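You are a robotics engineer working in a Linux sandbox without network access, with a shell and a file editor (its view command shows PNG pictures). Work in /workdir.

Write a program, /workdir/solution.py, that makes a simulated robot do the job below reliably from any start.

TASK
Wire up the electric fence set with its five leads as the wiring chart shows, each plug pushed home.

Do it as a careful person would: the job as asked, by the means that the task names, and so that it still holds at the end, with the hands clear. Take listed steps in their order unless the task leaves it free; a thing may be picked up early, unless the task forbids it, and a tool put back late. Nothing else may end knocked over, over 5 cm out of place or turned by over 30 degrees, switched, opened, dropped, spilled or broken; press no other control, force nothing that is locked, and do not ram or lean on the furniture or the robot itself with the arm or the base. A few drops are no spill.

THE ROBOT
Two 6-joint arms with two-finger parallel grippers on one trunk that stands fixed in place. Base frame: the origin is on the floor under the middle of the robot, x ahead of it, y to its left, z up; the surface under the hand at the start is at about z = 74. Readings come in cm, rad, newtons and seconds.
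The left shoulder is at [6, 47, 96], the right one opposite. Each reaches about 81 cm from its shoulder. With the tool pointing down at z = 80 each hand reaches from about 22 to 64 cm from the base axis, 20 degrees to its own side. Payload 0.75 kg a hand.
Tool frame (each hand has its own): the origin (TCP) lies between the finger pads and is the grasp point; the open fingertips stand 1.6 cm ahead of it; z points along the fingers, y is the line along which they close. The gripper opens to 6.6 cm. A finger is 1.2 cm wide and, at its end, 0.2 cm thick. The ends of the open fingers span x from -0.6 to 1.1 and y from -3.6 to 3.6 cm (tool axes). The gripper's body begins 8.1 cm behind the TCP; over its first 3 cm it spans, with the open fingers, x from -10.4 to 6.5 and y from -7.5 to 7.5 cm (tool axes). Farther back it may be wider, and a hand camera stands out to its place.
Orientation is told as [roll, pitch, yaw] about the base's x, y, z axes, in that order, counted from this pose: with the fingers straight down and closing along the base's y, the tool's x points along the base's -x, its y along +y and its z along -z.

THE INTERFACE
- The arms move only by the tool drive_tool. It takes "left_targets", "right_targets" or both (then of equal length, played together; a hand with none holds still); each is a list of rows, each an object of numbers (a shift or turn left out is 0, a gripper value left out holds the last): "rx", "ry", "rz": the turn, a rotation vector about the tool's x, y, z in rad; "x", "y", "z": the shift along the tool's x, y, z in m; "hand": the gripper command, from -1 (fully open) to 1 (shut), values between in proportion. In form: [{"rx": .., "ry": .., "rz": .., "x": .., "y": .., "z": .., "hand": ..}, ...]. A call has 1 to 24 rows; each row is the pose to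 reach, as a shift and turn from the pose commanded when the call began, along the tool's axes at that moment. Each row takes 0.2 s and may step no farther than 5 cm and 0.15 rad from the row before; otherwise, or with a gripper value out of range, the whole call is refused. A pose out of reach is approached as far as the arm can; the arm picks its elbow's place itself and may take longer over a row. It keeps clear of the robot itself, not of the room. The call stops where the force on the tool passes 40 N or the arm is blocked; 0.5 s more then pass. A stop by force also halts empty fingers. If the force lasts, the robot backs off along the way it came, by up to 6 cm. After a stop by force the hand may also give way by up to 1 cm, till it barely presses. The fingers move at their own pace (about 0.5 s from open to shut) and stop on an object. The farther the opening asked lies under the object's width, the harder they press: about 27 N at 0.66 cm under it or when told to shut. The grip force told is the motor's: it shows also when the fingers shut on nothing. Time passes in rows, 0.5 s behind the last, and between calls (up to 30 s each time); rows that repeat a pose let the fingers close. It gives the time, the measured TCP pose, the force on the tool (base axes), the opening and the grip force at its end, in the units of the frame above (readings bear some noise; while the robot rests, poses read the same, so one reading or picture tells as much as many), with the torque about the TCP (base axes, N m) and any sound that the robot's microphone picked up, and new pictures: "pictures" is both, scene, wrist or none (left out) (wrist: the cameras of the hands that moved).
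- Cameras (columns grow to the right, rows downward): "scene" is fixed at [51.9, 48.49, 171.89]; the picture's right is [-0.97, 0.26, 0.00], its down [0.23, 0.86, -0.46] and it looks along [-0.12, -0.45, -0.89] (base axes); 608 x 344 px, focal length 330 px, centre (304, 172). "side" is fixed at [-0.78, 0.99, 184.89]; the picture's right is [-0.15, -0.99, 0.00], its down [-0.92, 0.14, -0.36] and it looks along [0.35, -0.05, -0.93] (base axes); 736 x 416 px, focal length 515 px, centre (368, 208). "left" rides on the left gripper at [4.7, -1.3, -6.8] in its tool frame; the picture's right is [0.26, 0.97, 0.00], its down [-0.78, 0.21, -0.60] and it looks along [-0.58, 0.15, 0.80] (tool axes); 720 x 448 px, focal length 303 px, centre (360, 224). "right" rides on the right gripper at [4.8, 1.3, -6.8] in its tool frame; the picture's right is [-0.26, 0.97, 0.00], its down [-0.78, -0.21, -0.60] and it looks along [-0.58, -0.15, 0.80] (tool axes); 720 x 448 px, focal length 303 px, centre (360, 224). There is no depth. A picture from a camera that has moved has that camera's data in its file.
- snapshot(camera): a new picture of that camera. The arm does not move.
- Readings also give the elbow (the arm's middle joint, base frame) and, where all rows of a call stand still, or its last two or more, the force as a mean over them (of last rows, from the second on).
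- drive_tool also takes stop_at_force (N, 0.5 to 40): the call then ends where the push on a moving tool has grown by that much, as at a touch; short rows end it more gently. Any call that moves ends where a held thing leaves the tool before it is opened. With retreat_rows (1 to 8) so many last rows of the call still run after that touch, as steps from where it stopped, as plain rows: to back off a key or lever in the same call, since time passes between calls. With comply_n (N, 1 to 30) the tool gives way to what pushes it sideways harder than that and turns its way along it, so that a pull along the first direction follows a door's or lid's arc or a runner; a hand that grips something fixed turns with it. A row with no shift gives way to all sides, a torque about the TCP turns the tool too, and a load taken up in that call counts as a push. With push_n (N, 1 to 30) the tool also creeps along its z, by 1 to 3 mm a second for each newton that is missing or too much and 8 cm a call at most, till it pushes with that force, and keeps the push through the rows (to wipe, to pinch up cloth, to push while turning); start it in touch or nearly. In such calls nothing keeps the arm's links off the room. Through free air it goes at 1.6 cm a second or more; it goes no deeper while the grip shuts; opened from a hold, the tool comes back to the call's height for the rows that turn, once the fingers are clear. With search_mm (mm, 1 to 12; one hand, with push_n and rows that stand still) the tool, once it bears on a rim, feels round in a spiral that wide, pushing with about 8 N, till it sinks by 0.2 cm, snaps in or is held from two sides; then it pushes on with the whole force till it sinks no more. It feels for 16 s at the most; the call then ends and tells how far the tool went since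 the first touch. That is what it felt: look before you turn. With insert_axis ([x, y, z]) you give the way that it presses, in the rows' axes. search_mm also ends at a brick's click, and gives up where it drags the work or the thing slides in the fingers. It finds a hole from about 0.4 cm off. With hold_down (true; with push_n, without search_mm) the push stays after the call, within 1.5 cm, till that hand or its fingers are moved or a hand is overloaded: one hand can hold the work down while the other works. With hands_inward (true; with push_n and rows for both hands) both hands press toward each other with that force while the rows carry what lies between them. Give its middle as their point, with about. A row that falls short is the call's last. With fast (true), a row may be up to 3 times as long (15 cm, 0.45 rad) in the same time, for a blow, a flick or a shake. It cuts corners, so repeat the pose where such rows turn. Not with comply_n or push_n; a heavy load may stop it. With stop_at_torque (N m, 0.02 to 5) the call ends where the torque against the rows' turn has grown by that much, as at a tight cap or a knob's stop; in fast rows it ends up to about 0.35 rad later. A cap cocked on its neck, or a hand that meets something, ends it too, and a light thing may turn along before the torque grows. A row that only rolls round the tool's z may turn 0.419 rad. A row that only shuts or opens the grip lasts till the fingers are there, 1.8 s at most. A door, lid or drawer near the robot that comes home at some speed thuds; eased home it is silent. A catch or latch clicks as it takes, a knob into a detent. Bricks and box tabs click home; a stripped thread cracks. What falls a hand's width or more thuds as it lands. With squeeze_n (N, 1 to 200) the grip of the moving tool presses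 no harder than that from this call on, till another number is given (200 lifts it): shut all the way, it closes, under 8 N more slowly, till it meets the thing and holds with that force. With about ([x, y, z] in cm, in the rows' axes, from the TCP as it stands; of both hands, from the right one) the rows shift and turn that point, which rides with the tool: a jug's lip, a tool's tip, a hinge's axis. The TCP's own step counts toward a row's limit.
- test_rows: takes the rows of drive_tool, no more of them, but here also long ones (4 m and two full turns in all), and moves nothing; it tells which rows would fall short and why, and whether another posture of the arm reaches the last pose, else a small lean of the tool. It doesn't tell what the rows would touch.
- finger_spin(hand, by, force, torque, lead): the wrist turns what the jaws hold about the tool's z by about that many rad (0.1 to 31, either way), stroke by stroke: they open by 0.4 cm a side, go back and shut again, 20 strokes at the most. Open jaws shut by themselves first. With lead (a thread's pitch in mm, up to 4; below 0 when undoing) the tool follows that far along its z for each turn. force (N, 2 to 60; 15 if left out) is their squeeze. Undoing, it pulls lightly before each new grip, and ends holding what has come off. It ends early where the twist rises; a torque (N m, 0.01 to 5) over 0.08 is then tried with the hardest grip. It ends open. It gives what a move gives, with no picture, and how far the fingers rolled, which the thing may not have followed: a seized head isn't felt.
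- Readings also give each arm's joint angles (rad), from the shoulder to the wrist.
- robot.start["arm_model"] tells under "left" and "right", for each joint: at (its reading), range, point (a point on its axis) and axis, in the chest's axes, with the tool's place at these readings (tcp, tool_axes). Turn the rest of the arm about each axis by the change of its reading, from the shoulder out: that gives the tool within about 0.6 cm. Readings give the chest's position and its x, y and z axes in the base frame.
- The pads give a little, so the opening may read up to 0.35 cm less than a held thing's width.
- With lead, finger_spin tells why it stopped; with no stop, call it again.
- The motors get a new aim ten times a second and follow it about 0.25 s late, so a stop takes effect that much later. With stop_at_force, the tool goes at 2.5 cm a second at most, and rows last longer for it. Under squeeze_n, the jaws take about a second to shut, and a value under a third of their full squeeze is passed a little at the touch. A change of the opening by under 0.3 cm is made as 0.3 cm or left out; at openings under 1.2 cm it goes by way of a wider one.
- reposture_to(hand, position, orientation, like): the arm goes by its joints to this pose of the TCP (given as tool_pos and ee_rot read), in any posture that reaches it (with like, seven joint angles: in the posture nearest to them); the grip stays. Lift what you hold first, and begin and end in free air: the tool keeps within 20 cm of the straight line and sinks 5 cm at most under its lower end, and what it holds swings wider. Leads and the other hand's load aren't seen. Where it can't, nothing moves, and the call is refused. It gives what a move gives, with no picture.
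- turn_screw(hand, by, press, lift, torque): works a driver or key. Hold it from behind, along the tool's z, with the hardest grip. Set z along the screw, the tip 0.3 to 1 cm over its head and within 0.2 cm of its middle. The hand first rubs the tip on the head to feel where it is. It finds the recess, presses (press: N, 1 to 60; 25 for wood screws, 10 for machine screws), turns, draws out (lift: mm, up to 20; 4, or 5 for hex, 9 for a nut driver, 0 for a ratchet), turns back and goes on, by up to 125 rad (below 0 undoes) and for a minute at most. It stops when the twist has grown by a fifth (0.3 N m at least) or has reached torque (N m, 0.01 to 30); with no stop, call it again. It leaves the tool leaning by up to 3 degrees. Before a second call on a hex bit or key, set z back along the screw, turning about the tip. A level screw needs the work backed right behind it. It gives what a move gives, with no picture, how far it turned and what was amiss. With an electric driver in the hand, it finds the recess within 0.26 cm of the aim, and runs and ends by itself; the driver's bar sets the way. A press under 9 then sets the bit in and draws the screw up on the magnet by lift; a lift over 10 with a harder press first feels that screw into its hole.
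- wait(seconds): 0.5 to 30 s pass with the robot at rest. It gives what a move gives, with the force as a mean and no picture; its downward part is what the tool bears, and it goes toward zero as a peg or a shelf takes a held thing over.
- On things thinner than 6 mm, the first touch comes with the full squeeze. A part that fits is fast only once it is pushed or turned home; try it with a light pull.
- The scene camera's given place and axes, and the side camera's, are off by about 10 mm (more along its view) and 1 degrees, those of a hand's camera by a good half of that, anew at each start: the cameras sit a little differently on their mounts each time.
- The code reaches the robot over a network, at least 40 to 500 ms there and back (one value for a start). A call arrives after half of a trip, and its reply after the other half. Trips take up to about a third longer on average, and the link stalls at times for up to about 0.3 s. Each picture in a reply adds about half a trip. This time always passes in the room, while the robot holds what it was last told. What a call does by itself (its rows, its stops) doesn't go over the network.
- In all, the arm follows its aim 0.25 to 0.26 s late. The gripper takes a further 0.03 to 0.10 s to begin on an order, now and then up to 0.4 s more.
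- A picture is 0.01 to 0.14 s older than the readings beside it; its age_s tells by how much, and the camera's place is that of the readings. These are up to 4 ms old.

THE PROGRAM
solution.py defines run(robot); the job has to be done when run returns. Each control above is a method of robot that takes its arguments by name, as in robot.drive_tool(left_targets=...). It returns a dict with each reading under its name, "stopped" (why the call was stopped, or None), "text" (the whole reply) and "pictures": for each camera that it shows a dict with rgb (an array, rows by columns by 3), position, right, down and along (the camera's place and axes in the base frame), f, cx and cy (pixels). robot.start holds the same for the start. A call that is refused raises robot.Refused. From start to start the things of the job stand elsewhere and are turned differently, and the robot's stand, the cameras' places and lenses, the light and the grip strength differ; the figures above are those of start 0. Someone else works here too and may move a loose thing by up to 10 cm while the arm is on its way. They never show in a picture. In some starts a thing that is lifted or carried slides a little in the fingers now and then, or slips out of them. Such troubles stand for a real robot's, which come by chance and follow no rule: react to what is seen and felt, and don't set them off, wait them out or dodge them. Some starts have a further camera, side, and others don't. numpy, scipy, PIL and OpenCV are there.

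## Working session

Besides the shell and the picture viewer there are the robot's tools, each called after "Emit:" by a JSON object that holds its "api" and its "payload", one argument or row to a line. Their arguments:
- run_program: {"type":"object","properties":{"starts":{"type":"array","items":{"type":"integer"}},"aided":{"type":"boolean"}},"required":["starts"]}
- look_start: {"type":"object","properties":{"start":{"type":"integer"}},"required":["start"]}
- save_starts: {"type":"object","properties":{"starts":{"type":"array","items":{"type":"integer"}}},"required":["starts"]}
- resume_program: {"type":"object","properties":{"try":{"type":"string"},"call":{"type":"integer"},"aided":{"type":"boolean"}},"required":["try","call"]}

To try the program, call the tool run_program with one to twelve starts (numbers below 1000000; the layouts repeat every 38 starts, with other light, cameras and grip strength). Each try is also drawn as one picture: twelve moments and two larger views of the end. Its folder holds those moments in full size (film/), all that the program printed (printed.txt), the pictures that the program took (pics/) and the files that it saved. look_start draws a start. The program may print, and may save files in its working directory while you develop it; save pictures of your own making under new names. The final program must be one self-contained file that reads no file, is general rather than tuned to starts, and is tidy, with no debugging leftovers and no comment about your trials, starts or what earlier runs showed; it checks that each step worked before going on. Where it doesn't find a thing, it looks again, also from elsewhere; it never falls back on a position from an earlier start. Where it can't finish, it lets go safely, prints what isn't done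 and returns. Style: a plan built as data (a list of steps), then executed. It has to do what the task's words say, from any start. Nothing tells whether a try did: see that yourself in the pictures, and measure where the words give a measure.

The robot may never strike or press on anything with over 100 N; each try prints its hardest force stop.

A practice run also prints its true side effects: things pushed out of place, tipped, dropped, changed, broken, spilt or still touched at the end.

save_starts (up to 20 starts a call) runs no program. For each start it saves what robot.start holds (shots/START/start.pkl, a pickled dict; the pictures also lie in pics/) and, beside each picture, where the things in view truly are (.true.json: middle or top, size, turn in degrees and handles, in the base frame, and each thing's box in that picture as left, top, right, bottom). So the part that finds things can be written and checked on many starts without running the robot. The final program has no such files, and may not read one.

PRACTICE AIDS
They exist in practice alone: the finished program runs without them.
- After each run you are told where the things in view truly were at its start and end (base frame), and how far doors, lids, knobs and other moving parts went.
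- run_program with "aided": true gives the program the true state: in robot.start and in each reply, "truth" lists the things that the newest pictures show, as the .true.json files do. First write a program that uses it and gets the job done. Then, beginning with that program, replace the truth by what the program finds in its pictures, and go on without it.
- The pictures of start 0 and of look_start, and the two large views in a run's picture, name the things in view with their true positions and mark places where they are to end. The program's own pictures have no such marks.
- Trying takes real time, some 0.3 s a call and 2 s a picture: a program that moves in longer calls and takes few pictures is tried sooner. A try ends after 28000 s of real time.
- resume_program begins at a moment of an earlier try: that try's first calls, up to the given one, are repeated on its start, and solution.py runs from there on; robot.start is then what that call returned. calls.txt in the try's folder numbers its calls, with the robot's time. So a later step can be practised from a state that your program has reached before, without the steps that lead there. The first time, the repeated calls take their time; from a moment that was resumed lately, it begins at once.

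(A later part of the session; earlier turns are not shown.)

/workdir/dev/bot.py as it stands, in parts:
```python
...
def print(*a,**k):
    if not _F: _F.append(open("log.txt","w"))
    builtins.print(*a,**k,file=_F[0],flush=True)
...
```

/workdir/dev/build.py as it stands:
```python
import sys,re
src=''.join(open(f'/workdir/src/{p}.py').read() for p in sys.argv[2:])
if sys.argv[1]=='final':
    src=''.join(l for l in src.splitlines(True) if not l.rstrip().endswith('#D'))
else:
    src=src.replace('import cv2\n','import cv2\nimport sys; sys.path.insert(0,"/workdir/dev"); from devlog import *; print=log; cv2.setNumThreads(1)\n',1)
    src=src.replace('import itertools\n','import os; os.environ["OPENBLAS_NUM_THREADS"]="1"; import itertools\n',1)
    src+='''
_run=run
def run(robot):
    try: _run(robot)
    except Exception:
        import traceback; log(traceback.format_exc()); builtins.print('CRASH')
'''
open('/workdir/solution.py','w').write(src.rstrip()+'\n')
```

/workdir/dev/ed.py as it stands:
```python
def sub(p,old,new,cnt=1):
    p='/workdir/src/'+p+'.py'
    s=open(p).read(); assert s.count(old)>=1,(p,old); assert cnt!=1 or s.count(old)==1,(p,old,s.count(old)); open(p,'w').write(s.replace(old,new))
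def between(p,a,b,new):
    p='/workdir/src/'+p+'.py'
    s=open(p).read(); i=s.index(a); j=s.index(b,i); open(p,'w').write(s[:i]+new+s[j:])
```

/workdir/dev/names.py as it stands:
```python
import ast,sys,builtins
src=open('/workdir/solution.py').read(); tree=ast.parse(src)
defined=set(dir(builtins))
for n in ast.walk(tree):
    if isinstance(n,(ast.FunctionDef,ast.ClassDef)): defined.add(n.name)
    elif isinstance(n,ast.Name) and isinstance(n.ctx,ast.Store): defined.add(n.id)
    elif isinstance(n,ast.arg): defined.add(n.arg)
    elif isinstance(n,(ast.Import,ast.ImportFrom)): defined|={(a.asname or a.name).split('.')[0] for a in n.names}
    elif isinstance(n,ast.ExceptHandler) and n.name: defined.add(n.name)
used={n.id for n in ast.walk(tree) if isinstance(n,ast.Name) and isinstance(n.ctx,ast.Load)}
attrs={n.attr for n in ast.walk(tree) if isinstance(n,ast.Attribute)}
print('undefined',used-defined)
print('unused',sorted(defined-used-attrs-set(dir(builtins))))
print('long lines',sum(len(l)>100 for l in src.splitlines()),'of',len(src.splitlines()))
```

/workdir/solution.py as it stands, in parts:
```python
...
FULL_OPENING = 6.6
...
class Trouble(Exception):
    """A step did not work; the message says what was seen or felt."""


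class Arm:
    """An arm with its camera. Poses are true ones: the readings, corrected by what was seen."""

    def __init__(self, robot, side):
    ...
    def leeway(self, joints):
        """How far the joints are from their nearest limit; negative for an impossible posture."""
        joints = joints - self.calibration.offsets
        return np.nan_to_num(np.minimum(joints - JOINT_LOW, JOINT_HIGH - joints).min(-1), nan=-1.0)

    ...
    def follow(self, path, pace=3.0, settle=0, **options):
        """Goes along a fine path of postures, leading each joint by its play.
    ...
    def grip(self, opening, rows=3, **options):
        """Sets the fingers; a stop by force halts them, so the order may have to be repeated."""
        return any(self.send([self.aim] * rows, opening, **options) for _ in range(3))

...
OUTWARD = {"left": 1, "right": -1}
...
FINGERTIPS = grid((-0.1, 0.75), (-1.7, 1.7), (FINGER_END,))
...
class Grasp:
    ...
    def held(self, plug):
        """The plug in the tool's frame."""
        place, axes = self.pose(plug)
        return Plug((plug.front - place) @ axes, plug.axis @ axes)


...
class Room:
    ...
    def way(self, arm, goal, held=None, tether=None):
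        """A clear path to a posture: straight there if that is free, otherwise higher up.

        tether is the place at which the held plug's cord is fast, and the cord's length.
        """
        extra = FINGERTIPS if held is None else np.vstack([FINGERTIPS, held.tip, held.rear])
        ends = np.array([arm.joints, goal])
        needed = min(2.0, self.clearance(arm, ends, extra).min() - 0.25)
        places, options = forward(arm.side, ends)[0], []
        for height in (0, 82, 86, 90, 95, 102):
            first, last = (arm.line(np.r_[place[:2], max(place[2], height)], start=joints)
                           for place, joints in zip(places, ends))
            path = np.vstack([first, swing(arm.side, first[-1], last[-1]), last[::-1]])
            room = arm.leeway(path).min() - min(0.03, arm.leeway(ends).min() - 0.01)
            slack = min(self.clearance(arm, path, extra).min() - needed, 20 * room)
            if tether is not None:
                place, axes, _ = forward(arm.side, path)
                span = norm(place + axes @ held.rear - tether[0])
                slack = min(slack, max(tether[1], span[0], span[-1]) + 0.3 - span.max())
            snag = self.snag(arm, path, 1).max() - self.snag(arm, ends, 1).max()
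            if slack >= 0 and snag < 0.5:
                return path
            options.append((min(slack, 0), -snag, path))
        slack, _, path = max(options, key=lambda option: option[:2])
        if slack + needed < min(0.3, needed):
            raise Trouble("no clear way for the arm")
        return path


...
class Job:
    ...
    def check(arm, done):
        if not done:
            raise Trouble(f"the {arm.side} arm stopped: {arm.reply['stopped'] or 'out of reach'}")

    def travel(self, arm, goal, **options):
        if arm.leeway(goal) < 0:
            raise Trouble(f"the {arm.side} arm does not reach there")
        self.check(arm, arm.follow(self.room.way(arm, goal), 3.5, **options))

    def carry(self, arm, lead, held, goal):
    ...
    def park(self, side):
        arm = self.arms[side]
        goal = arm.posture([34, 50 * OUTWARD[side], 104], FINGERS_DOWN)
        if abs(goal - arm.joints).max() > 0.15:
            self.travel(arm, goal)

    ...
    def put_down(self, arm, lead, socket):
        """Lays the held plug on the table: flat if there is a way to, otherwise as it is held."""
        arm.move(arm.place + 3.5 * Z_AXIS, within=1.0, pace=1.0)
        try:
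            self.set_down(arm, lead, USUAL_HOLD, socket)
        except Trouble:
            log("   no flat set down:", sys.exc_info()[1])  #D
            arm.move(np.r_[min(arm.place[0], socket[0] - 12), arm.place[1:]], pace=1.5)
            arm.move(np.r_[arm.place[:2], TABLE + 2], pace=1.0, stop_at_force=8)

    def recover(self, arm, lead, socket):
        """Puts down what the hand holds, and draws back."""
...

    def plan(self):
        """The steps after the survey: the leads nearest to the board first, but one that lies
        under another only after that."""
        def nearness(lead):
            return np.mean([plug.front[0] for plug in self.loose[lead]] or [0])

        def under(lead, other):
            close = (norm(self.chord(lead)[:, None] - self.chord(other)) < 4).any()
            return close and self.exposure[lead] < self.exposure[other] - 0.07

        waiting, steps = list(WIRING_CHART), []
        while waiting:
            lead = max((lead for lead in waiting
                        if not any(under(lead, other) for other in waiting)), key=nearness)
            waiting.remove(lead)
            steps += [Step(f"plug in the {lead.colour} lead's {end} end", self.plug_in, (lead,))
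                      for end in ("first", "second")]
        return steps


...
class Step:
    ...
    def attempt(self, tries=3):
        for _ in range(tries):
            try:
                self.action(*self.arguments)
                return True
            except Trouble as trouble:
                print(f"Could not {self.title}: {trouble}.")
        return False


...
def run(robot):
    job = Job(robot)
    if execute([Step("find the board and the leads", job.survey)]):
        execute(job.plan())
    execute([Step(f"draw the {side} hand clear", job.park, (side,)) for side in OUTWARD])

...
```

View /workdir/runs/053_start175/film.png

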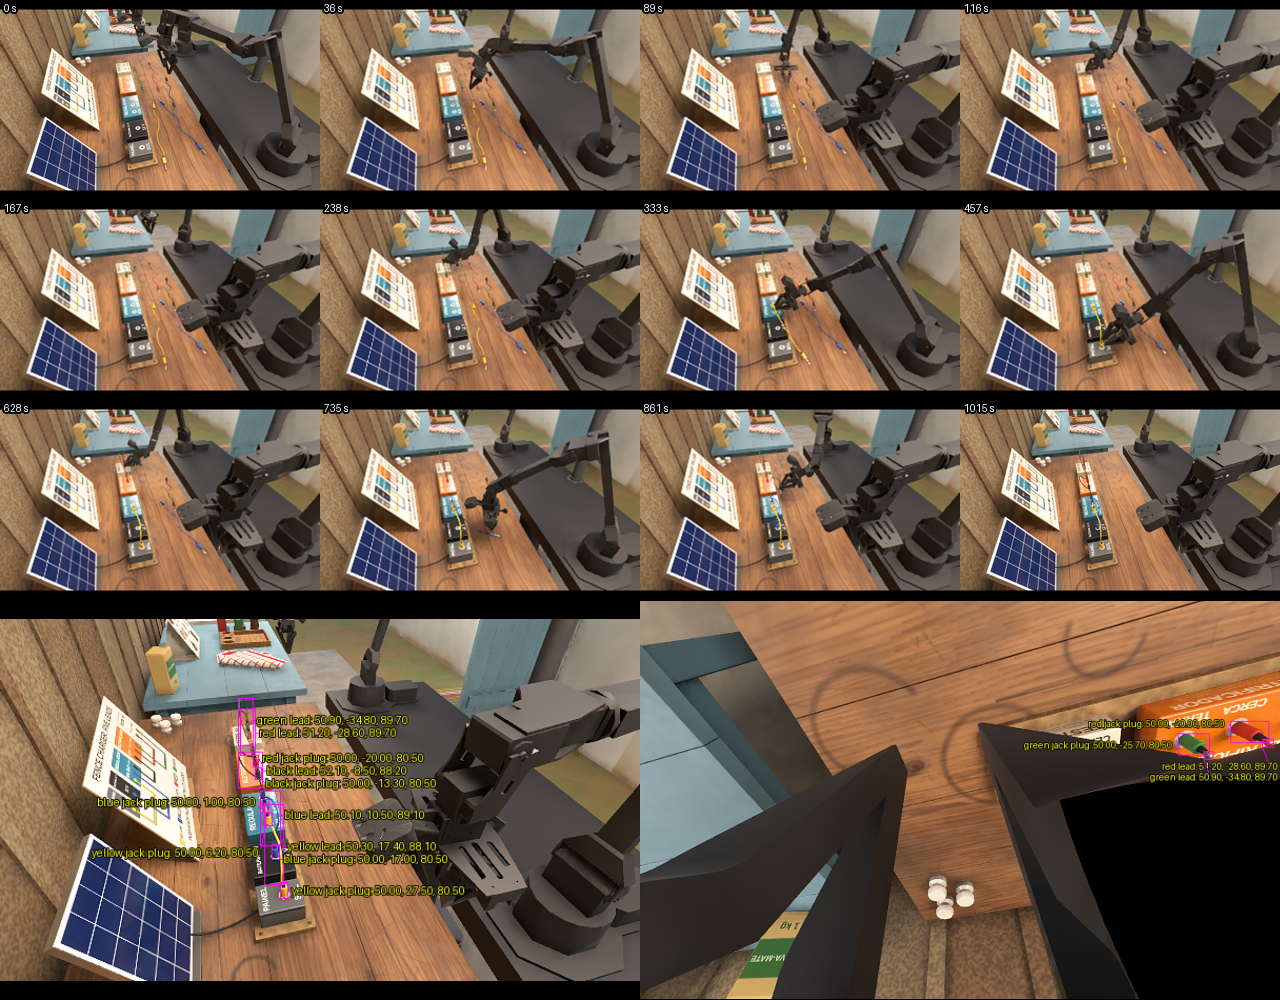

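```bash
cd /workdir; for s in 175 166; do grep -B2 "green plug in TESTE TERRA is home" runs/053_start$s/log.txt | cut -c1-200; done; grep -B2 "yellow plug in REGULADOR SOL is home" runs/053_start156/log.txt | cut -c1-200
cd dev; python - <<'EOF'
from ed import *
sub('p5','''        if arm.leeway(goal) < 0:
            raise Trouble(f"the {arm.side} arm does not reach there")
        self.check(arm, arm.follow(self.room.way(arm, goal), 3.5, **options))
''','''        self.check(arm, arm.follow(self.room.way(arm, goal), 3.5, **options))
''')
sub('p4','''        extra = FINGERTIPS if held is None else np.vstack([FINGERTIPS, held.tip, held.rear])
''','''        if arm.leeway(goal) < -0.3:
            raise Trouble(f"the {arm.side} arm does not reach there")
        extra = FINGERTIPS if held is None else np.vstack([FINGERTIPS, held.tip, held.rear])
''')
sub('p3','''    """A step did not work; the message says what was seen or felt."""

''','''    """A step did not work; the message says what was seen or felt."""


SETBACKS = (Trouble, ValueError, np.linalg.LinAlgError)  # also a fit or a path with no solution

''')
sub('p5','''        except Trouble:
            self.recover(arm, lead, socket)''','''        except SETBACKS:
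            self.recover(arm, lead, socket)''')
sub('p5','''        except Trouble:
            log("   no flat''','''        except SETBACKS:
            log("   no flat''')
sub('p5','''            except Trouble as trouble:
                print(f"Could not {self.title}: {trouble}.")''','''            except SETBACKS as setback:
                print(f"Could not {self.title}: {setback}.")''')
sub('p5','''    def plan(self):''','''    def stand_clear(self, side):
        self.park(side)
        self.arms[side].grip(FULL_OPENING)

    def plan(self):''')
sub('p5','''job.park, (side,)) for side in OUTWARD])''','''job.stand_clear, (side,)) for side in OUTWARD])''')
EOF
cd ..; python dev/build.py final p1 p2 p3 p4 p5; python dev/names.py; grep -n -i -E "log\(|log_|#D|truth|debug|trial|pickle|open\(|import " solution.py | grep -v "trials" ; sed -n '/^class Trouble/,/^class Arm/p' solution.py; tail -42 solution.py
```

```text
   gap -0.00 support 0.73 snap 1 hole [ 50.15 -42.39  80.16]
   truth [('gre', [50.0, -42.5, 80.5], 2.0, 0)]
The green plug in TESTE TERRA is home.
   gap 0.01 support 0.75 snap 1 hole [ 50.   -42.55  80.28]
   truth [('gre', [50.0, -42.5, 80.5], 24.0, 1)]
The green plug in TESTE TERRA is home.
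   gap 0.02 support 0.82 snap 1 hole [49.5   6.48 80.24]
   truth [('yel', [50.0, 6.2, 80.5], 95.0, 0)]
The yellow plug in REGULADOR SOL is home.
undefined set()
unused ['_', '__init__']
long lines 0 of 1714
7:import collections
8:import itertools
9:from dataclasses import dataclass, replace
11:import cv2
12:import numpy as np
13:from scipy.optimize import least_squares
14:from scipy.spatial.transform import Rotation
404:            stretch = np.log(norm(a - b) / (ROW[j] - ROW[i]))
class Trouble(Exception):
    """A step did not work; the message says what was seen or felt."""


SETBACKS = (Trouble, ValueError, np.linalg.LinAlgError)  # also a fit or a path with no solution


class Arm:
            return close and self.exposure[lead] < self.exposure[other] - 0.07

        waiting, steps = list(WIRING_CHART), []
        while waiting:
            lead = max((lead for lead in waiting
                        if not any(under(lead, other) for other in waiting)), key=nearness)
            waiting.remove(lead)
            steps += [Step(f"plug in the {lead.colour} lead's {end} end", self.plug_in, (lead,))
                      for end in ("first", "second")]
        return steps


@dataclass
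class Step:
    title: str
    action: callable
    arguments: tuple = ()

    def attempt(self, tries=3):
        for _ in range(tries):
            try:
                self.action(*self.arguments)
                return True
            except SETBACKS as setback:
                print(f"Could not {self.title}: {setback}.")
        return False


def execute(plan, rounds=3):
    """Carries out the steps; one that keeps failing waits till the others are done."""
    for _ in range(rounds):
        plan = [step for step in plan if not step.attempt()]
    for step in plan:
        print("NOT DONE:", step.title)
    return not plan


def run(robot):
    job = Job(robot)
    if execute([Step("find the board and the leads", job.survey)]):
        execute(job.plan())
    execute([Step(f"draw the {side} hand clear", job.stand_clear, (side,)) for side in OUTWARD])
```

Emit:
{"api": "run_program", "payload": {
  "starts": [200,201,202,203,204,205,206,207,208,209,210,211],
  "aided": false
}}

```text
start 200: the program ran to its end; ended at 1185 s after 634 calls; force stops 0; side effects: none; picture: runs/054_start200/film.png
truly, at the start (base frame, cm): yellow lead middle [41.1, 14.6, 74.3]; yellow jack plug middle [42.3, 32.3, 74.7], turned 176.0 degrees; yellow jack plug middle [39.9, -3.0, 74.7], turned 176.0 degrees; blue lead middle [32.1, 19.5, 74.3]; blue jack plug middle [29.2, 36.9, 74.7], turned -171.0 degrees; blue jack plug middle [35.0, 2.0, 74.7], turned -171.0 degrees; black lead middle [27.3, -12.8, 74.3]; black jack plug middle [24.8, 1.1, 74.7], turned -170.0 degrees; black jack plug middle [29.8, -26.8, 74.7], turned -170.0 degrees; red lead middle [37.1, -40.4, 74.3]; red jack plug middle [36.4, -22.8, 74.7], turned -178.0 degrees;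 red jack plug middle [37.8, -58.1, 74.7], turned -178.0 degrees; green lead middle [34.1, -27.0, 74.3]; green jack plug middle [31.5, -9.5, 74.7], turned -172.0 degrees; green jack plug middle [36.6, -44.5, 74.7], turned -172.0 degrees; wiring chart middle [70.0, -21.5, 87.4], turned -88.0 degrees
truly, at the end (base frame, cm): yellow lead middle [51.0, 17.4, 88.1]; yellow jack plug middle [50.0, 27.5, 80.5], turned -21.0 degrees; yellow jack plug middle [50.0, 6.2, 80.5], turned 94.0 degrees; blue lead middle [50.5, 10.4, 89.1]; blue jack plug middle [50.0, 17.0, 80.5], turned -30.0 degrees; blue jack plug middle [50.0, 1.0, 80.5], turned 73.0 degrees; black lead middle [50.9, -7.5, 87.9]; black jack plug middle [50.0, -4.2, 80.5], turned -63.0 degrees; black jack plug middle [50.0, -13.3, 80.5], turned 81.0 degrees; red lead middle [51.5, -30.0, 89.1]; red jack plug middle [50.0, -20.0, 80.5], turned -75.0 degrees; red jack plug middle [50.0, -36.5, 80.5], turned -1.0 degrees; green lead middle [48.8, -33.0, 89.1]; green jack plug middle [50.0, -25.7, 80.5], turned -27.0 degrees; green jack plug middle [50.0, -42.5, 80.5], turned 81.0 degrees
The yellow plug in REGULADOR SOL is home.
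The yellow plug in PAINEL SOL is home.
The red plug in ELETRIFICADOR CERCA is home.
The red plug in TESTE CERCA is home.
The green plug in TESTE TERRA is home.
The green plug in ELETRIFICADOR TERRA is home.
The blue plug in REGULADOR BAT is home.
The blue plug in BATERIA 12 V is home.
The black plug in ELETRIFICADOR 12 V is home.
The black plug in REGULADOR CARGA is home.

start 201: the program ran to its end; ended at 1187 s after 655 calls; force stops 0; side effects: none; picture: runs/054_start201/film.png
truly, at the start (base frame, cm): yellow lead middle [50.4, 10.6, 74.3]; yellow jack plug middle [49.4, 28.3, 74.7], turned -177.0 degrees; yellow jack plug middle [51.4, -7.1, 74.7], turned -177.0 degrees; blue lead middle [46.0, 9.1, 74.3]; blue jack plug middle [45.4, 26.7, 74.7], turned -178.0 degrees; blue jack plug middle [46.6, -8.6, 74.7], turned -178.0 degrees; black lead middle [35.2, -7.2, 74.3]; black jack plug middle [33.2, 6.8, 74.7], turned -172.0 degrees; black jack plug middle [37.3, -21.3, 74.7], turned -172.0 degrees; red lead middle [42.9, -31.6, 74.3]; red jack plug middle [42.2, -13.9, 74.7], turned -178.0 degrees; red jack plug middle [43.7, -49.2, 74.7], turned -178.0 degrees; green lead middle [51.4, -39.5, 74.3]; green jack plug middle [50.5, -21.9, 74.7], turned -177.0 degrees; green jack plug middle [52.4, -57.2, 74.7], turned -177.0 degrees
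truly, at the end (base frame, cm): yellow lead middle [61.2, 11.6, 88.5]; yellow jack plug middle [60.0, 22.5, 80.5], turned -91.0 degrees; yellow jack plug middle [60.0, 1.2, 80.5], turned 25.0 degrees; blue lead middle [60.6, 2.0, 84.5]; blue jack plug middle [60.0, 12.0, 80.5], turned -86.0 degrees; blue jack plug middle [60.0, -4.0, 80.5], turned 22.0 degrees; black lead middle [61.4, -13.6, 88.6]; black jack plug middle [60.0, -9.2, 80.5], turned -95.0 degrees; black jack plug middle [60.0, -18.3, 80.5], turned 102.0 degrees; red lead middle [61.4, -33.5, 89.7]; red jack plug middle [60.0, -25.0, 80.5], turned -92.0 degrees; red jack plug middle [60.0, -41.5, 80.5], turned 47.0 degrees; green lead middle [61.7, -39.4, 89.4]; green jack plug middle [60.0, -30.7, 80.5], turned -101.0 degrees; green jack plug middle [60.0, -47.5, 80.5], turned 51.0 degrees
The green plug in ELETRIFICADOR TERRA is home.
The green plug in TESTE TERRA is home.
The yellow plug in PAINEL SOL is home.
The yellow plug in REGULADOR SOL is home.
The blue plug in BATERIA 12 V is home.
The blue plug in REGULADOR BAT is home.
The red plug in ELETRIFICADOR CERCA is home.
The red plug in TESTE CERCA is home.
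The black plug in REGULADOR CARGA is home.
The black plug in ELETRIFICADOR 12 V is home.

start 202: the program ran to its end; ended at 1303 s after 659 calls; force stops 0; side effects: none; picture: runs/054_start202/film.png
truly, at the start (base frame, cm): yellow lead middle [39.1, 17.0, 74.3]; yellow jack plug middle [38.2, 34.7, 74.7], turned -177.0 degrees; yellow jack plug middle [40.1, -0.6, 74.7], turned -177.0 degrees; blue lead middle [32.2, 13.1, 74.3]; blue jack plug middle [32.1, 30.7, 74.7], turned -180.0 degrees; blue jack plug middle [32.2, -4.6, 74.7], turned -180.0 degrees; black lead middle [24.6, -12.0, 74.3]; black jack plug middle [27.2, 2.0, 74.7], turned 170.0 degrees; black jack plug middle [22.1, -25.9, 74.7], turned 170.0 degrees; red lead middle [37.0, -39.3, 74.7]; red jack plug middle [36.8, -21.5, 74.7], turned -175.0 degrees; red jack plug middle [39.7, -56.8, 74.7], turned -175.0 degrees; green lead middle [38.5, -28.7, 74.3]; green jack plug middle [40.6, -11.1, 74.7], turned 173.0 degrees; green jack plug middle [36.4, -46.3, 74.7], turned 173.0 degrees; wiring chart middle [72.9, -15.0, 87.4], turned -89.0 degrees
truly, at the end (base frame, cm): yellow lead middle [50.4, 17.4, 88.1]; yellow jack plug middle [50.0, 27.5, 80.5], turned -18.0 degrees; yellow jack plug middle [50.0, 6.2, 80.5], turned 95.0 degrees; blue lead middle [51.9, 10.4, 88.7]; blue jack plug middle [50.0, 17.0, 80.5], turned -38.0 degrees; blue jack plug middle [50.0, 1.0, 80.5], turned 87.0 degrees; black lead middle [51.8, -8.5, 88.4]; black jack plug middle [50.0, -4.2, 80.5], turned -81.0 degrees; black jack plug middle [50.0, -13.3, 80.5], turned 111.0 degrees; red lead middle [46.4, -29.6, 85.1]; red jack plug middle [50.0, -20.0, 80.5], turned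 -87.0 degrees; red jack plug middle [50.0, -36.5, 80.5], turned -174.0 degrees; green lead middle [50.2, -32.8, 89.0]; green jack plug middle [50.0, -25.7, 80.5], turned -19.0 degrees; green jack plug middle [50.0, -42.5, 80.5], turned 82.0 degrees
The yellow plug in REGULADOR SOL is home.
The yellow plug in PAINEL SOL is home.
The green plug in TESTE TERRA is home.
The green plug in ELETRIFICADOR TERRA is home.
The red plug in TESTE CERCA is home.
The red plug in ELETRIFICADOR CERCA is home.
The blue plug in REGULADOR BAT is home.
The blue plug in BATERIA 12 V is home.
The black plug in REGULADOR CARGA is home.
The black plug in ELETRIFICADOR 12 V is home.

start 203: the program ran to its end; ended at 1271 s after 652 calls; force stops 0; side effects: none; picture: runs/054_start203/film.png
truly, at the start (base frame, cm): yellow lead middle [30.9, 2.8, 74.3]; yellow jack plug middle [33.2, 20.3, 74.7], turned 173.0 degrees; yellow jack plug middle [28.6, -14.8, 74.7], turned 173.0 degrees; blue lead middle [42.9, 9.3, 74.3]; blue jack plug middle [39.3, 26.6, 74.7], turned -168.0 degrees; blue jack plug middle [46.4, -8.1, 74.7], turned -168.0 degrees; black lead middle [31.3, -16.2, 74.3]; black jack plug middle [31.6, -1.9, 74.7], turned 175.0 degrees; black jack plug middle [32.3, -30.3, 74.7], turned -175.0 degrees; red lead middle [36.6, -38.7, 74.3]; red jack plug middle [40.1, -21.3, 74.7], turned 168.0 degrees; red jack plug middle [33.1, -56.0, 74.7], turned 168.0 degrees; green lead middle [46.7, -41.5, 74.3]; green jack plug middle [46.6, -23.9, 74.7], turned -180.0 degrees; green jack plug middle [46.9, -59.3, 74.7], turned -180.0 degrees; wiring chart middle [79.6, -26.1, 87.4], turned -106.0 degrees
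truly, at the end (base frame, cm): yellow lead middle [55.2, 11.5, 88.7]; yellow jack plug middle [55.0, 22.5, 80.5], turned -84.0 degrees; yellow jack plug middle [55.0, 1.2, 80.5], turned 18.0 degrees; blue lead middle [56.1, 2.8, 89.6]; blue jack plug middle [55.0, 12.0, 80.5], turned -93.0 degrees; blue jack plug middle [55.0, -4.0, 80.5], turned 30.0 degrees; black lead middle [56.6, -13.8, 88.5]; black jack plug middle [55.0, -9.2, 80.5], turned -82.0 degrees; black jack plug middle [55.0, -18.3, 80.5], turned 56.0 degrees; red lead middle [57.0, -33.8, 89.3]; red jack plug middle [55.0, -25.0, 80.5], turned -79.0 degrees; red jack plug middle [55.0, -41.5, 80.5], turned 31.0 degrees; green lead middle [56.3, -37.5, 88.8]; green jack plug middle [55.0, -30.7, 80.5], turned -53.0 degrees; green jack plug middle [55.0, -47.5, 80.5], turned 115.0 degrees
The green plug in TESTE TERRA is home.
The green plug in ELETRIFICADOR TERRA is home.
The blue plug in BATERIA 12 V is home.
The blue plug in REGULADOR BAT is home.
The red plug in ELETRIFICADOR CERCA is home.
The red plug in TESTE CERCA is home.
The black plug in REGULADOR CARGA is home.
The black plug in ELETRIFICADOR 12 V is home.
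The yellow plug in PAINEL SOL is home.
The yellow plug in REGULADOR SOL is home.

start 204: the program ran to its end; ended at 1087 s after 691 calls; force stops 0; side effects: none; picture: runs/054_start204/film.png
truly, at the start (base frame, cm): yellow lead middle [38.4, 13.3, 74.3]; yellow jack plug middle [38.3, 31.0, 74.7], turned -180.0 degrees; yellow jack plug middle [38.5, -4.4, 74.7], turned -180.0 degrees; blue lead middle [23.4, 14.0, 74.3]; blue jack plug middle [23.8, 31.7, 74.7], turned 179.0 degrees; blue jack plug middle [22.9, -3.7, 74.7], turned 179.0 degrees; black lead middle [25.2, -3.0, 74.3]; black jack plug middle [25.1, 11.2, 74.7], turned -180.0 degrees; black jack plug middle [25.3, -17.2, 74.7], turned -180.0 degrees; red lead middle [34.1, -24.1, 74.3]; red jack plug middle [33.8, -6.3, 74.7], turned -177.0 degrees; red jack plug middle [35.6, -41.6, 74.7], turned -177.0 degrees; green lead middle [35.0, -33.3, 74.3]; green jack plug middle [35.2, -15.7, 74.7], turned 179.0 degrees; green jack plug middle [34.7, -51.0, 74.7], turned 179.0 degrees
truly, at the end (base frame, cm): yellow lead middle [50.1, 17.4, 88.2]; yellow jack plug middle [50.0, 27.5, 80.5], turned -3.0 degrees; yellow jack plug middle [50.0, 6.2, 80.5], turned 98.0 degrees; blue lead middle [49.1, 8.7, 89.7]; blue jack plug middle [50.0, 17.0, 80.5], turned -73.0 degrees; blue jack plug middle [50.0, 1.0, 80.5], turned -16.0 degrees; black lead middle [52.6, -9.9, 86.3]; black jack plug middle [50.0, -4.2, 80.5], turned -69.0 degrees; black jack plug middle [50.0, -13.3, 80.5], turned 92.0 degrees; red lead middle [51.2, -27.0, 89.0]; red jack plug middle [50.0, -20.0, 80.5], turned -1.0 degrees; red jack plug middle [50.0, -36.5, 80.5], turned 78.0 degrees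; green lead middle [51.2, -34.4, 85.6]; green jack plug middle [50.0, -25.7, 80.5], turned -81.0 degrees; green jack plug middle [50.0, -42.5, 80.5], turned 19.0 degrees
The yellow plug in REGULADOR SOL is home.
Could not plug in the yellow lead's second end: the yellow plug does not sit well in the fingers.
The yellow plug in PAINEL SOL is home.
The red plug in TESTE CERCA is home.
The red plug in ELETRIFICADOR CERCA is home.
The green plug in ELETRIFICADOR TERRA is home.
The green plug in TESTE TERRA is home.
The black plug in REGULADOR CARGA is home.
The black plug in ELETRIFICADOR 12 V is home.
The blue plug in BATERIA 12 V is home.
The blue plug in REGULADOR BAT is home.

start 205: the program ran to its end; ended at 1125 s after 656 calls; force stops 0; side effects: none; picture: runs/054_start205/film.png
truly, at the start (base frame, cm): yellow lead middle [37.2, 18.7, 74.3]; yellow jack plug middle [37.5, 36.4, 74.7], turned 179.0 degrees; yellow jack plug middle [36.9, 1.0, 74.7], turned 179.0 degrees; blue lead middle [25.1, 13.9, 74.3]; blue jack plug middle [26.6, 31.5, 74.7], turned 175.0 degrees; blue jack plug middle [23.5, -3.8, 74.7], turned 176.0 degrees; black lead middle [23.6, -6.8, 74.3]; black jack plug middle [22.5, 7.4, 74.7], turned -173.0 degrees; black jack plug middle [24.1, -21.0, 74.7], turned -178.0 degrees; red lead middle [29.0, -25.8, 74.3]; red jack plug middle [32.2, -8.4, 74.7], turned 170.0 degrees; red jack plug middle [25.9, -43.2, 74.7], turned 170.0 degrees; green lead middle [36.9, -28.6, 74.3]; green jack plug middle [38.7, -11.0, 74.7], turned 174.0 degrees; green jack plug middle [35.2, -46.3, 74.7], turned 174.0 degrees
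truly, at the end (base frame, cm): yellow lead middle [50.6, 17.4, 88.3]; yellow jack plug middle [50.0, 27.5, 80.5], turned -24.0 degrees; yellow jack plug middle [50.0, 6.2, 80.5], turned 98.0 degrees; blue lead middle [49.5, 8.6, 89.7]; blue jack plug middle [50.0, 17.0, 80.5], turned -75.0 degrees; blue jack plug middle [50.0, 1.0, 80.5], turned -16.0 degrees; black lead middle [52.6, -9.7, 86.7]; black jack plug middle [50.0, -4.2, 80.5], turned -80.0 degrees; black jack plug middle [50.0, -13.3, 80.5], turned 121.0 degrees; red lead middle [49.5, -27.1, 89.2]; red jack plug middle [50.0, -20.0, 80.5], turned -26.0 degrees; red jack plug middle [50.0, -36.5, 80.5], turned 78.0 degrees; green lead middle [50.7, -32.9, 89.0]; green jack plug middle [50.0, -25.7, 80.5], turned -7.0 degrees; green jack plug middle [50.0, -42.5, 80.5], turned 66.0 degrees
The yellow plug in REGULADOR SOL is home.
The yellow plug in PAINEL SOL is home.
The green plug in TESTE TERRA is home.
The green plug in ELETRIFICADOR TERRA is home.
The red plug in TESTE CERCA is home.
The red plug in ELETRIFICADOR CERCA is home.
The blue plug in BATERIA 12 V is home.
The blue plug in REGULADOR BAT is home.
The black plug in REGULADOR CARGA is home.
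The black plug in ELETRIFICADOR 12 V is home.

start 206: the program ran to its end; ended at 997 s after 630 calls; force stops 0; side effects: none; picture: runs/054_start206/film.png
truly, at the start (base frame, cm): yellow lead middle [37.2, 5.3, 74.3]; yellow jack plug middle [37.6, 23.0, 74.7], turned 179.0 degrees; yellow jack plug middle [36.9, -12.4, 74.7], turned 179.0 degrees; blue lead middle [28.4, 2.7, 74.3]; blue jack plug middle [32.5, 19.9, 74.7], turned 166.0 degrees; blue jack plug middle [24.2, -14.5, 74.7], turned 166.0 degrees; black lead middle [29.0, -27.1, 74.3]; black jack plug middle [29.9, -12.9, 74.7], turned 176.0 degrees; black jack plug middle [28.1, -41.3, 74.7], turned 176.0 degrees; red lead middle [32.9, -41.2, 74.3]; red jack plug middle [33.6, -23.5, 74.7], turned 178.0 degrees; red jack plug middle [32.3, -58.8, 74.7], turned 178.0 degrees; green lead middle [39.3, -40.3, 74.3]; green jack plug middle [39.4, -22.6, 74.7], turned 180.0 degrees; green jack plug middle [39.3, -58.0, 74.7], turned 180.0 degrees; wiring chart middle [71.0, -19.8, 87.4], turned -93.0 degrees
truly, at the end (base frame, cm): yellow lead middle [50.7, 6.5, 88.6]; yellow jack plug middle [50.0, 17.5, 80.5], turned -88.0 degrees; yellow jack plug middle [50.0, -3.8, 80.5], turned 12.0 degrees; blue lead middle [50.0, -1.5, 89.9]; blue jack plug middle [50.0, 7.0, 80.5], turned -85.0 degrees; blue jack plug middle [50.0, -9.0, 80.5], turned 27.0 degrees; black lead middle [52.2, -18.3, 88.1]; black jack plug middle [50.0, -14.2, 80.5], turned -81.0 degrees; black jack plug middle [50.0, -23.3, 80.5], turned 108.0 degrees; red lead middle [51.5, -38.7, 89.6]; red jack plug middle [50.0, -30.0, 80.5], turned -90.0 degrees; red jack plug middle [50.0, -46.5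, 80.5], turned 41.0 degrees; green lead middle [51.5, -44.4, 89.5]; green jack plug middle [50.0, -35.7, 80.5], turned -108.0 degrees; green jack plug middle [50.0, -52.5, 80.5], turned 81.0 degrees
The green plug in ELETRIFICADOR TERRA is home.
The green plug in TESTE TERRA is home.
The yellow plug in PAINEL SOL is home.
The yellow plug in REGULADOR SOL is home.
The red plug in ELETRIFICADOR CERCA is home.
The red plug in TESTE CERCA is home.
The black plug in REGULADOR CARGA is home.
The black plug in ELETRIFICADOR 12 V is home.
The blue plug in BATERIA 12 V is home.
The blue plug in REGULADOR BAT is home.

start 207: the program ran to its end; ended at 1114 s after 647 calls; force stops 0; side effects: none; picture: runs/054_start207/film.png
truly, at the start (base frame, cm): yellow lead middle [40.7, 19.5, 74.3]; yellow jack plug middle [42.5, 37.1, 74.7], turned 174.0 degrees; yellow jack plug middle [38.9, 1.9, 74.7], turned 174.0 degrees; blue lead middle [33.2, 15.2, 74.3]; blue jack plug middle [33.2, 32.9, 74.7], turned -180.0 degrees; blue jack plug middle [33.2, -2.5, 74.7], turned -180.0 degrees; black lead middle [25.8, -19.5, 74.3]; black jack plug middle [29.0, -5.6, 74.7], turned 167.0 degrees; black jack plug middle [22.7, -33.3, 74.7], turned 167.0 degrees; red lead middle [31.8, -33.8, 74.3]; red jack plug middle [33.7, -16.2, 74.7], turned 174.0 degrees; red jack plug middle [30.0, -51.4, 74.7], turned 174.0 degrees; green lead middle [38.4, -25.2, 74.3]; green jack plug middle [40.0, -7.6, 74.7], turned 175.0 degrees; green jack plug middle [36.8, -42.9, 74.7], turned 175.0 degrees
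truly, at the end (base frame, cm): yellow lead middle [50.1, 17.5, 88.0]; yellow jack plug middle [50.0, 27.5, 80.5], turned -24.0 degrees; yellow jack plug middle [50.0, 6.2, 80.5], turned 95.0 degrees; blue lead middle [50.2, 10.4, 89.2]; blue jack plug middle [50.0, 17.0, 80.5], turned -21.0 degrees; blue jack plug middle [50.0, 1.0, 80.5], turned 78.0 degrees; black lead middle [52.0, -8.4, 88.2]; black jack plug middle [50.0, -4.2, 80.5], turned -81.0 degrees; black jack plug middle [50.0, -13.3, 80.5], turned 107.0 degrees; red lead middle [51.8, -29.6, 84.9]; red jack plug middle [50.0, -20.0, 80.5], turned -82.0 degrees; red jack plug middle [50.0, -36.5, 80.5], turned 3.0 degrees; green lead middle [50.4, -32.8, 89.2]; green jack plug middle [50.0, -25.7, 80.5], turned -9.0 degrees; green jack plug middle [50.0, -42.5, 80.5], turned 91.0 degrees
The yellow plug in REGULADOR SOL is home.
Could not plug in the yellow lead's second end: the yellow plug does not sit well in the fingers.
The yellow plug in PAINEL SOL is home.
The green plug in TESTE TERRA is home.
The green plug in ELETRIFICADOR TERRA is home.
The blue plug in REGULADOR BAT is home.
The blue plug in BATERIA 12 V is home.
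The red plug in ELETRIFICADOR CERCA is home.
The red plug in TESTE CERCA is home.
The black plug in REGULADOR CARGA is home.
The black plug in ELETRIFICADOR 12 V is home.

start 208: the program ran to its end; ended at 1191 s after 664 calls; force stops 0; side effects: none; picture: runs/054_start208/film.png
truly, at the start (base frame, cm): yellow lead middle [39.6, 24.6, 74.3]; yellow jack plug middle [39.6, 42.3, 74.7], turned 180.0 degrees; yellow jack plug middle [39.5, 6.9, 74.7], turned 180.0 degrees; blue lead middle [27.3, 20.1, 74.3]; blue jack plug middle [24.4, 37.5, 74.7], turned -171.0 degrees; blue jack plug middle [30.2, 2.6, 74.7], turned -171.0 degrees; black lead middle [25.8, -6.9, 74.3]; black jack plug middle [22.4, 6.9, 74.7], turned -166.0 degrees; black jack plug middle [29.2, -20.7, 74.7], turned -166.0 degrees; red lead middle [28.8, -27.2, 74.3]; red jack plug middle [31.8, -9.8, 74.7], turned 170.0 degrees; red jack plug middle [25.9, -44.7, 74.7], turned 170.0 degrees; green lead middle [41.6, -27.5, 74.3]; green jack plug middle [41.6, -9.8, 74.7], turned -180.0 degrees; green jack plug middle [41.6, -45.2, 74.7], turned -180.0 degrees; wiring chart middle [69.9, -5.2, 87.4], turned -93.0 degrees
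truly, at the end (base frame, cm): yellow lead middle [51.0, 22.4, 88.1]; yellow jack plug middle [50.0, 32.5, 80.5], turned -24.0 degrees; yellow jack plug middle [50.0, 11.2, 80.5], turned 94.0 degrees; blue lead middle [51.4, 15.9, 88.4]; blue jack plug middle [50.0, 22.0, 80.5], turned -40.0 degrees; blue jack plug middle [50.0, 6.0, 80.5], turned 80.0 degrees; black lead middle [51.8, -2.4, 87.1]; black jack plug middle [50.0, 0.8, 80.5], turned -74.0 degrees; black jack plug middle [50.0, -8.3, 80.5], turned 95.0 degrees; red lead middle [51.3, -23.8, 89.7]; red jack plug middle [50.0, -15.0, 80.5], turned -80.0 degrees; red jack plug middle [50.0, -31.5, 80.5], turned 37.0 degrees; green lead middle [51.4, -29.9, 89.4]; green jack plug middle [50.0, -20.7, 80.5], turned -94.0 degrees; green jack plug middle [50.0, -37.5, 80.5], turned 56.0 degrees
The green plug in ELETRIFICADOR TERRA is home.
Could not plug in the green lead's second end: the green plug does not sit well in the fingers.
The green plug in TESTE TERRA is home.
The yellow plug in REGULADOR SOL is home.
The yellow plug in PAINEL SOL is home.
The red plug in ELETRIFICADOR CERCA is home.
The red plug in TESTE CERCA is home.
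The blue plug in REGULADOR BAT is home.
The blue plug in BATERIA 12 V is home.
The black plug in ELETRIFICADOR 12 V is home.
The black plug in REGULADOR CARGA is home.

start 209: the program ran to its end; ended at 1368 s after 723 calls; force stops 0; side effects: none; picture: runs/054_start209/film.png
truly, at the start (base frame, cm): yellow lead middle [46.7, 13.7, 74.3]; yellow jack plug middle [46.8, 31.4, 74.7], turned 180.0 degrees; yellow jack plug middle [46.7, -4.0, 74.7], turned 180.0 degrees; blue lead middle [33.0, -1.7, 74.3]; blue jack plug middle [38.0, 15.2, 74.7], turned 164.0 degrees; blue jack plug middle [28.0, -18.7, 74.7], turned 163.0 degrees; black lead middle [34.6, -24.0, 74.3]; black jack plug middle [34.7, -9.8, 74.7], turned 180.0 degrees; black jack plug middle [34.5, -38.2, 74.7], turned 180.0 degrees; red lead middle [36.7, -34.9, 74.3]; red jack plug middle [38.9, -17.4, 74.7], turned 171.0 degrees; red jack plug middle [33.5, -52.4, 74.7], turned 171.0 degrees; green lead middle [45.7, -36.4, 74.3]; green jack plug middle [45.9, -18.7, 74.7], turned 179.0 degrees; green jack plug middle [45.4, -54.1, 74.7], turned 179.0 degrees
truly, at the end (base frame, cm): yellow lead middle [55.7, 11.6, 88.5]; yellow jack plug middle [55.0, 22.5, 80.5], turned -100.0 degrees; yellow jack plug middle [55.0, 1.2, 80.5], turned 21.0 degrees; blue lead middle [55.1, 3.3, 89.9]; blue jack plug middle [55.0, 12.0, 80.5], turned -79.0 degrees; blue jack plug middle [55.0, -4.0, 80.5], turned 6.0 degrees; black lead middle [56.2, -13.8, 88.7]; black jack plug middle [55.0, -9.2, 80.5], turned -79.0 degrees; black jack plug middle [55.0, -18.3, 80.5], turned 84.0 degrees; red lead middle [55.9, -33.7, 89.8]; red jack plug middle [55.0, -25.0,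 80.5], turned -82.0 degrees; red jack plug middle [55.0, -41.5, 80.5], turned 31.0 degrees; green lead middle [55.5, -39.3, 89.7]; green jack plug middle [55.0, -30.7, 80.5], turned -99.0 degrees; green jack plug middle [55.0, -47.5, 80.5], turned 19.0 degrees
The yellow plug in PAINEL SOL is home.
The yellow plug in REGULADOR SOL is home.
The green plug in ELETRIFICADOR TERRA is home.
Could not plug in the green lead's second end: the plug has shifted in the fingers.
The green plug in TESTE TERRA is home.
The black plug in REGULADOR CARGA is home.
The black plug in ELETRIFICADOR 12 V is home.
The red plug in ELETRIFICADOR CERCA is home.
The red plug in TESTE CERCA is home.
The blue plug in BATERIA 12 V is home.
The blue plug in REGULADOR BAT is home.

start 210: the program ran to its end; ended at 1111 s after 688 calls; force stops 0; side effects: none; picture: runs/054_start210/film.png
truly, at the start (base frame, cm): yellow lead middle [40.1, 11.0, 74.3]; yellow jack plug middle [38.6, 28.7, 74.7], turned -175.0 degrees; yellow jack plug middle [41.7, -6.6, 74.7], turned -175.0 degrees; blue lead middle [29.4, 12.6, 74.3]; blue jack plug middle [25.9, 29.8, 74.7], turned -171.0 degrees; blue jack plug middle [31.4, -5.1, 74.7], turned -171.0 degrees; black lead middle [28.7, -6.8, 74.3]; black jack plug middle [28.8, 7.4, 74.7], turned 180.0 degrees; black jack plug middle [28.7, -21.0, 74.7], turned 180.0 degrees; red lead middle [30.9, -37.4, 74.3]; red jack plug middle [33.4, -19.9, 74.7], turned 172.0 degrees; red jack plug middle [28.6, -54.9, 74.7], turned 172.0 degrees; green lead middle [38.3, -32.7, 74.3]; green jack plug middle [40.5, -15.1, 74.7], turned 173.0 degrees; green jack plug middle [36.2, -50.2, 74.7], turned 173.0 degrees
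truly, at the end (base frame, cm): yellow lead middle [50.5, 12.4, 88.3]; yellow jack plug middle [50.0, 22.5, 80.5], turned -24.0 degrees; yellow jack plug middle [50.0, 1.2, 80.5], turned 95.0 degrees; blue lead middle [50.2, 5.4, 89.2]; blue jack plug middle [50.0, 12.0, 80.5], turned -46.0 degrees; blue jack plug middle [50.0, -4.0, 80.5], turned 84.0 degrees; black lead middle [51.5, -12.2, 87.2]; black jack plug middle [50.0, -9.2, 80.5], turned -28.0 degrees; black jack plug middle [50.0, -18.3, 80.5], turned 89.0 degrees; red lead middle [52.0, -34.1, 89.2]; red jack plug middle [50.0, -25.0, 80.5], turned -81.0 degrees; red jack plug middle [50.0, -41.5, 80.5], turned 16.0 degrees; green lead middle [51.6, -37.6, 88.8]; green jack plug middle [50.0, -30.7, 80.5], turned -50.0 degrees; green jack plug middle [50.0, -47.5, 80.5], turned 112.0 degrees
The yellow plug in REGULADOR SOL is home.
The yellow plug in PAINEL SOL is home.
The green plug in TESTE TERRA is home.
The green plug in ELETRIFICADOR TERRA is home.
The red plug in ELETRIFICADOR CERCA is home.
The red plug in TESTE CERCA is home.
The black plug in ELETRIFICADOR 12 V is home.
The black plug in REGULADOR CARGA is home.
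The blue plug in REGULADOR BAT is home.
The blue plug in BATERIA 12 V is home.

start 211: the program ran to its end; ended at 1234 s after 708 calls; force stops 0; side effects: none; picture: runs/054_start211/film.png
truly, at the start (base frame, cm): yellow lead middle [39.2, 24.1, 74.3]; yellow jack plug middle [40.1, 41.8, 74.7], turned 177.0 degrees; yellow jack plug middle [38.4, 6.4, 74.7], turned 177.0 degrees; blue lead middle [25.7, 16.8, 74.3]; blue jack plug middle [28.5, 34.3, 74.7], turned 171.0 degrees; blue jack plug middle [22.9, -0.7, 74.7], turned 171.0 degrees; black lead middle [26.1, 4.7, 74.3]; black jack plug middle [28.9, 18.6, 74.7], turned 169.0 degrees; black jack plug middle [23.4, -9.2, 74.7], turned 169.0 degrees; red lead middle [32.3, -9.3, 74.3]; red jack plug middle [30.6, 8.3, 74.7], turned -175.0 degrees; red jack plug middle [34.0, -26.9, 74.7], turned -175.0 degrees; green lead middle [40.0, -22.6, 74.3]; green jack plug middle [41.4, -4.9, 74.7], turned 175.0 degrees; green jack plug middle [38.6, -40.2, 74.7], turned 175.0 degrees; wiring chart middle [70.4, -4.5, 87.4], turned -83.0 degrees
truly, at the end (base frame, cm): yellow lead middle [51.2, 26.4, 88.5]; yellow jack plug middle [50.0, 37.5, 80.5], turned -78.0 degrees; yellow jack plug middle [50.0, 16.2, 80.5], turned 8.0 degrees; blue lead middle [52.0, 18.2, 88.6]; blue jack plug middle [50.0, 27.0, 80.5], turned -74.0 degrees; blue jack plug middle [50.0, 11.0, 80.5], turned -7.0 degrees; black lead middle [50.9, 1.1, 88.7]; black jack plug middle [50.0, 5.8, 80.5], turned -89.0 degrees; black jack plug middle [50.0, -3.3, 80.5], turned 62.0 degrees; red lead middle [51.2, -19.5, 84.3]; red jack plug middle [50.0, -10.0, 80.5], turned -83.0 degrees; red jack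 plug middle [50.0, -26.5, 80.5], turned 20.0 degrees; green lead middle [50.4, -22.8, 89.1]; green jack plug middle [50.0, -15.7, 80.5], turned -30.0 degrees; green jack plug middle [50.0, -32.5, 80.5], turned 89.0 degrees
The green plug in TESTE TERRA is home.
The green plug in ELETRIFICADOR TERRA is home.
The yellow plug in PAINEL SOL is home.
Could not plug in the yellow lead's second end: the yellow plug does not sit well in the fingers.
The yellow plug in REGULADOR SOL is home.
The red plug in ELETRIFICADOR CERCA is home.
The red plug in TESTE CERCA is home.
The blue plug in BATERIA 12 V is home.
The blue plug in REGULADOR BAT is home.
The black plug in REGULADOR CARGA is home.
The black plug in ELETRIFICADOR 12 V is home.
```

```bash
cd /workdir; cp solution.py src/final_054.py; head -c 600 runs/054_start209/calls.txt; echo; for d in runs/054_*; do echo "$d $(grep -c . $d/calls.txt) $(grep -i -o -E 'thud|blocked|left the tool|stopped[^,;]{0,60}' $d/calls.txt | sort | uniq -c | tr '\n' ' ')"; done; ls runs/054_start209/pics | head -8; ls runs/054_start209/pics | wc -l
```

```text
1 1.9 s drive_tool
2 3.4 s drive_tool
3 5.6 s drive_tool
4 7.6 s drive_tool
5 9.0 s drive_tool
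6 10.7 s drive_tool
7 12.1 s drive_tool
8 13.7 s drive_tool
9 15.1 s drive_tool
10 17.8 s drive_tool
11 19.3 s drive_tool
12 21.1 s drive_tool
13 22.5 s drive_tool
14 25.1 s drive_tool
15 27.1 s drive_tool
16 28.5 s drive_tool
17 30.7 s drive_tool
18 32.6 s drive_tool
19 34.1 s drive_tool
20 35.7 s drive_tool
21 37.1 s drive_tool
22 38.5 s drive_tool
23 40.0 s drive_tool
24 42.3 s drive_tool
25 43.7 s drive_tool
26 49.6 s drive_tool
27 51.0 s drive_tool
28 53.2 s drive_tool
29 54.6 s drive_tool
30 74
runs/054_start200 634 
runs/054_start201 655 
runs/054_start202 659 
runs/054_start203 652 
runs/054_start204 691 
runs/054_start205 656 
runs/054_start206 630 
runs/054_start207 647 
runs/054_start208 664 
runs/054_start209 723 
runs/054_start210 688 
runs/054_start211 708 
000_left.json
000_left.png
000_right.json
000_right.png
000_scene.json
000_scene.png
000_side.json
000_side.png
282
```

View /workdir/runs/054_start202/film.png

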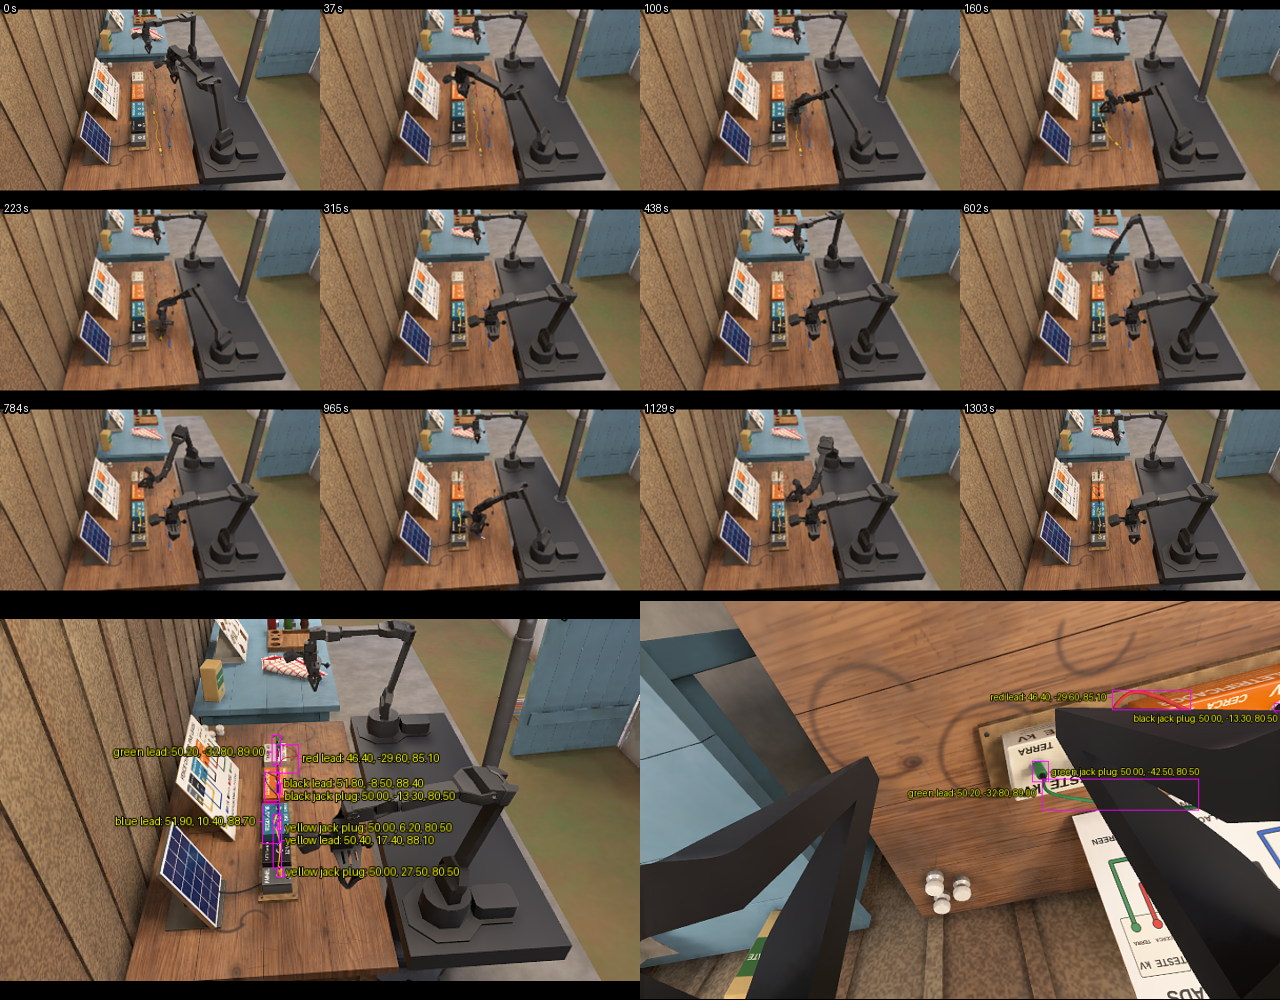

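```bash
cd /workdir/dev; cat > ch9.py <<'EOF'
import glob,sys,cv2,numpy as np
ims=[]
for run in sorted(glob.glob('../runs/'+sys.argv[1])):
    best=None
    for f in sorted(glob.glob(run+'/pics/*_left.png')+glob.glob(run+'/pics/*_right.png'))[:90]:
        im=cv2.imread(f); h=cv2.cvtColor(im,cv2.COLOR_BGR2HSV)
        w=((h[...,1]<60)&(h[...,2]>170)).astype(np.uint8)
        w=cv2.morphologyEx(w,cv2.MORPH_OPEN,np.ones((7,7))); s=w.sum()
        if best is None or s>best[0]: best=(s,im,f)
    im=cv2.resize(best[1][::-1,::-1],(480,299),interpolation=cv2.INTER_AREA)
    cv2.putText(im,run[8:],(4,16),0,0.55,(0,255,255),1); ims.append(im)
cv2.imwrite('t.png',np.vstack([np.hstack(ims[i:i+3]) for i in range(0,12,3)]))
EOF
python ch9.py '054_*'
```

```text
(no output)
```

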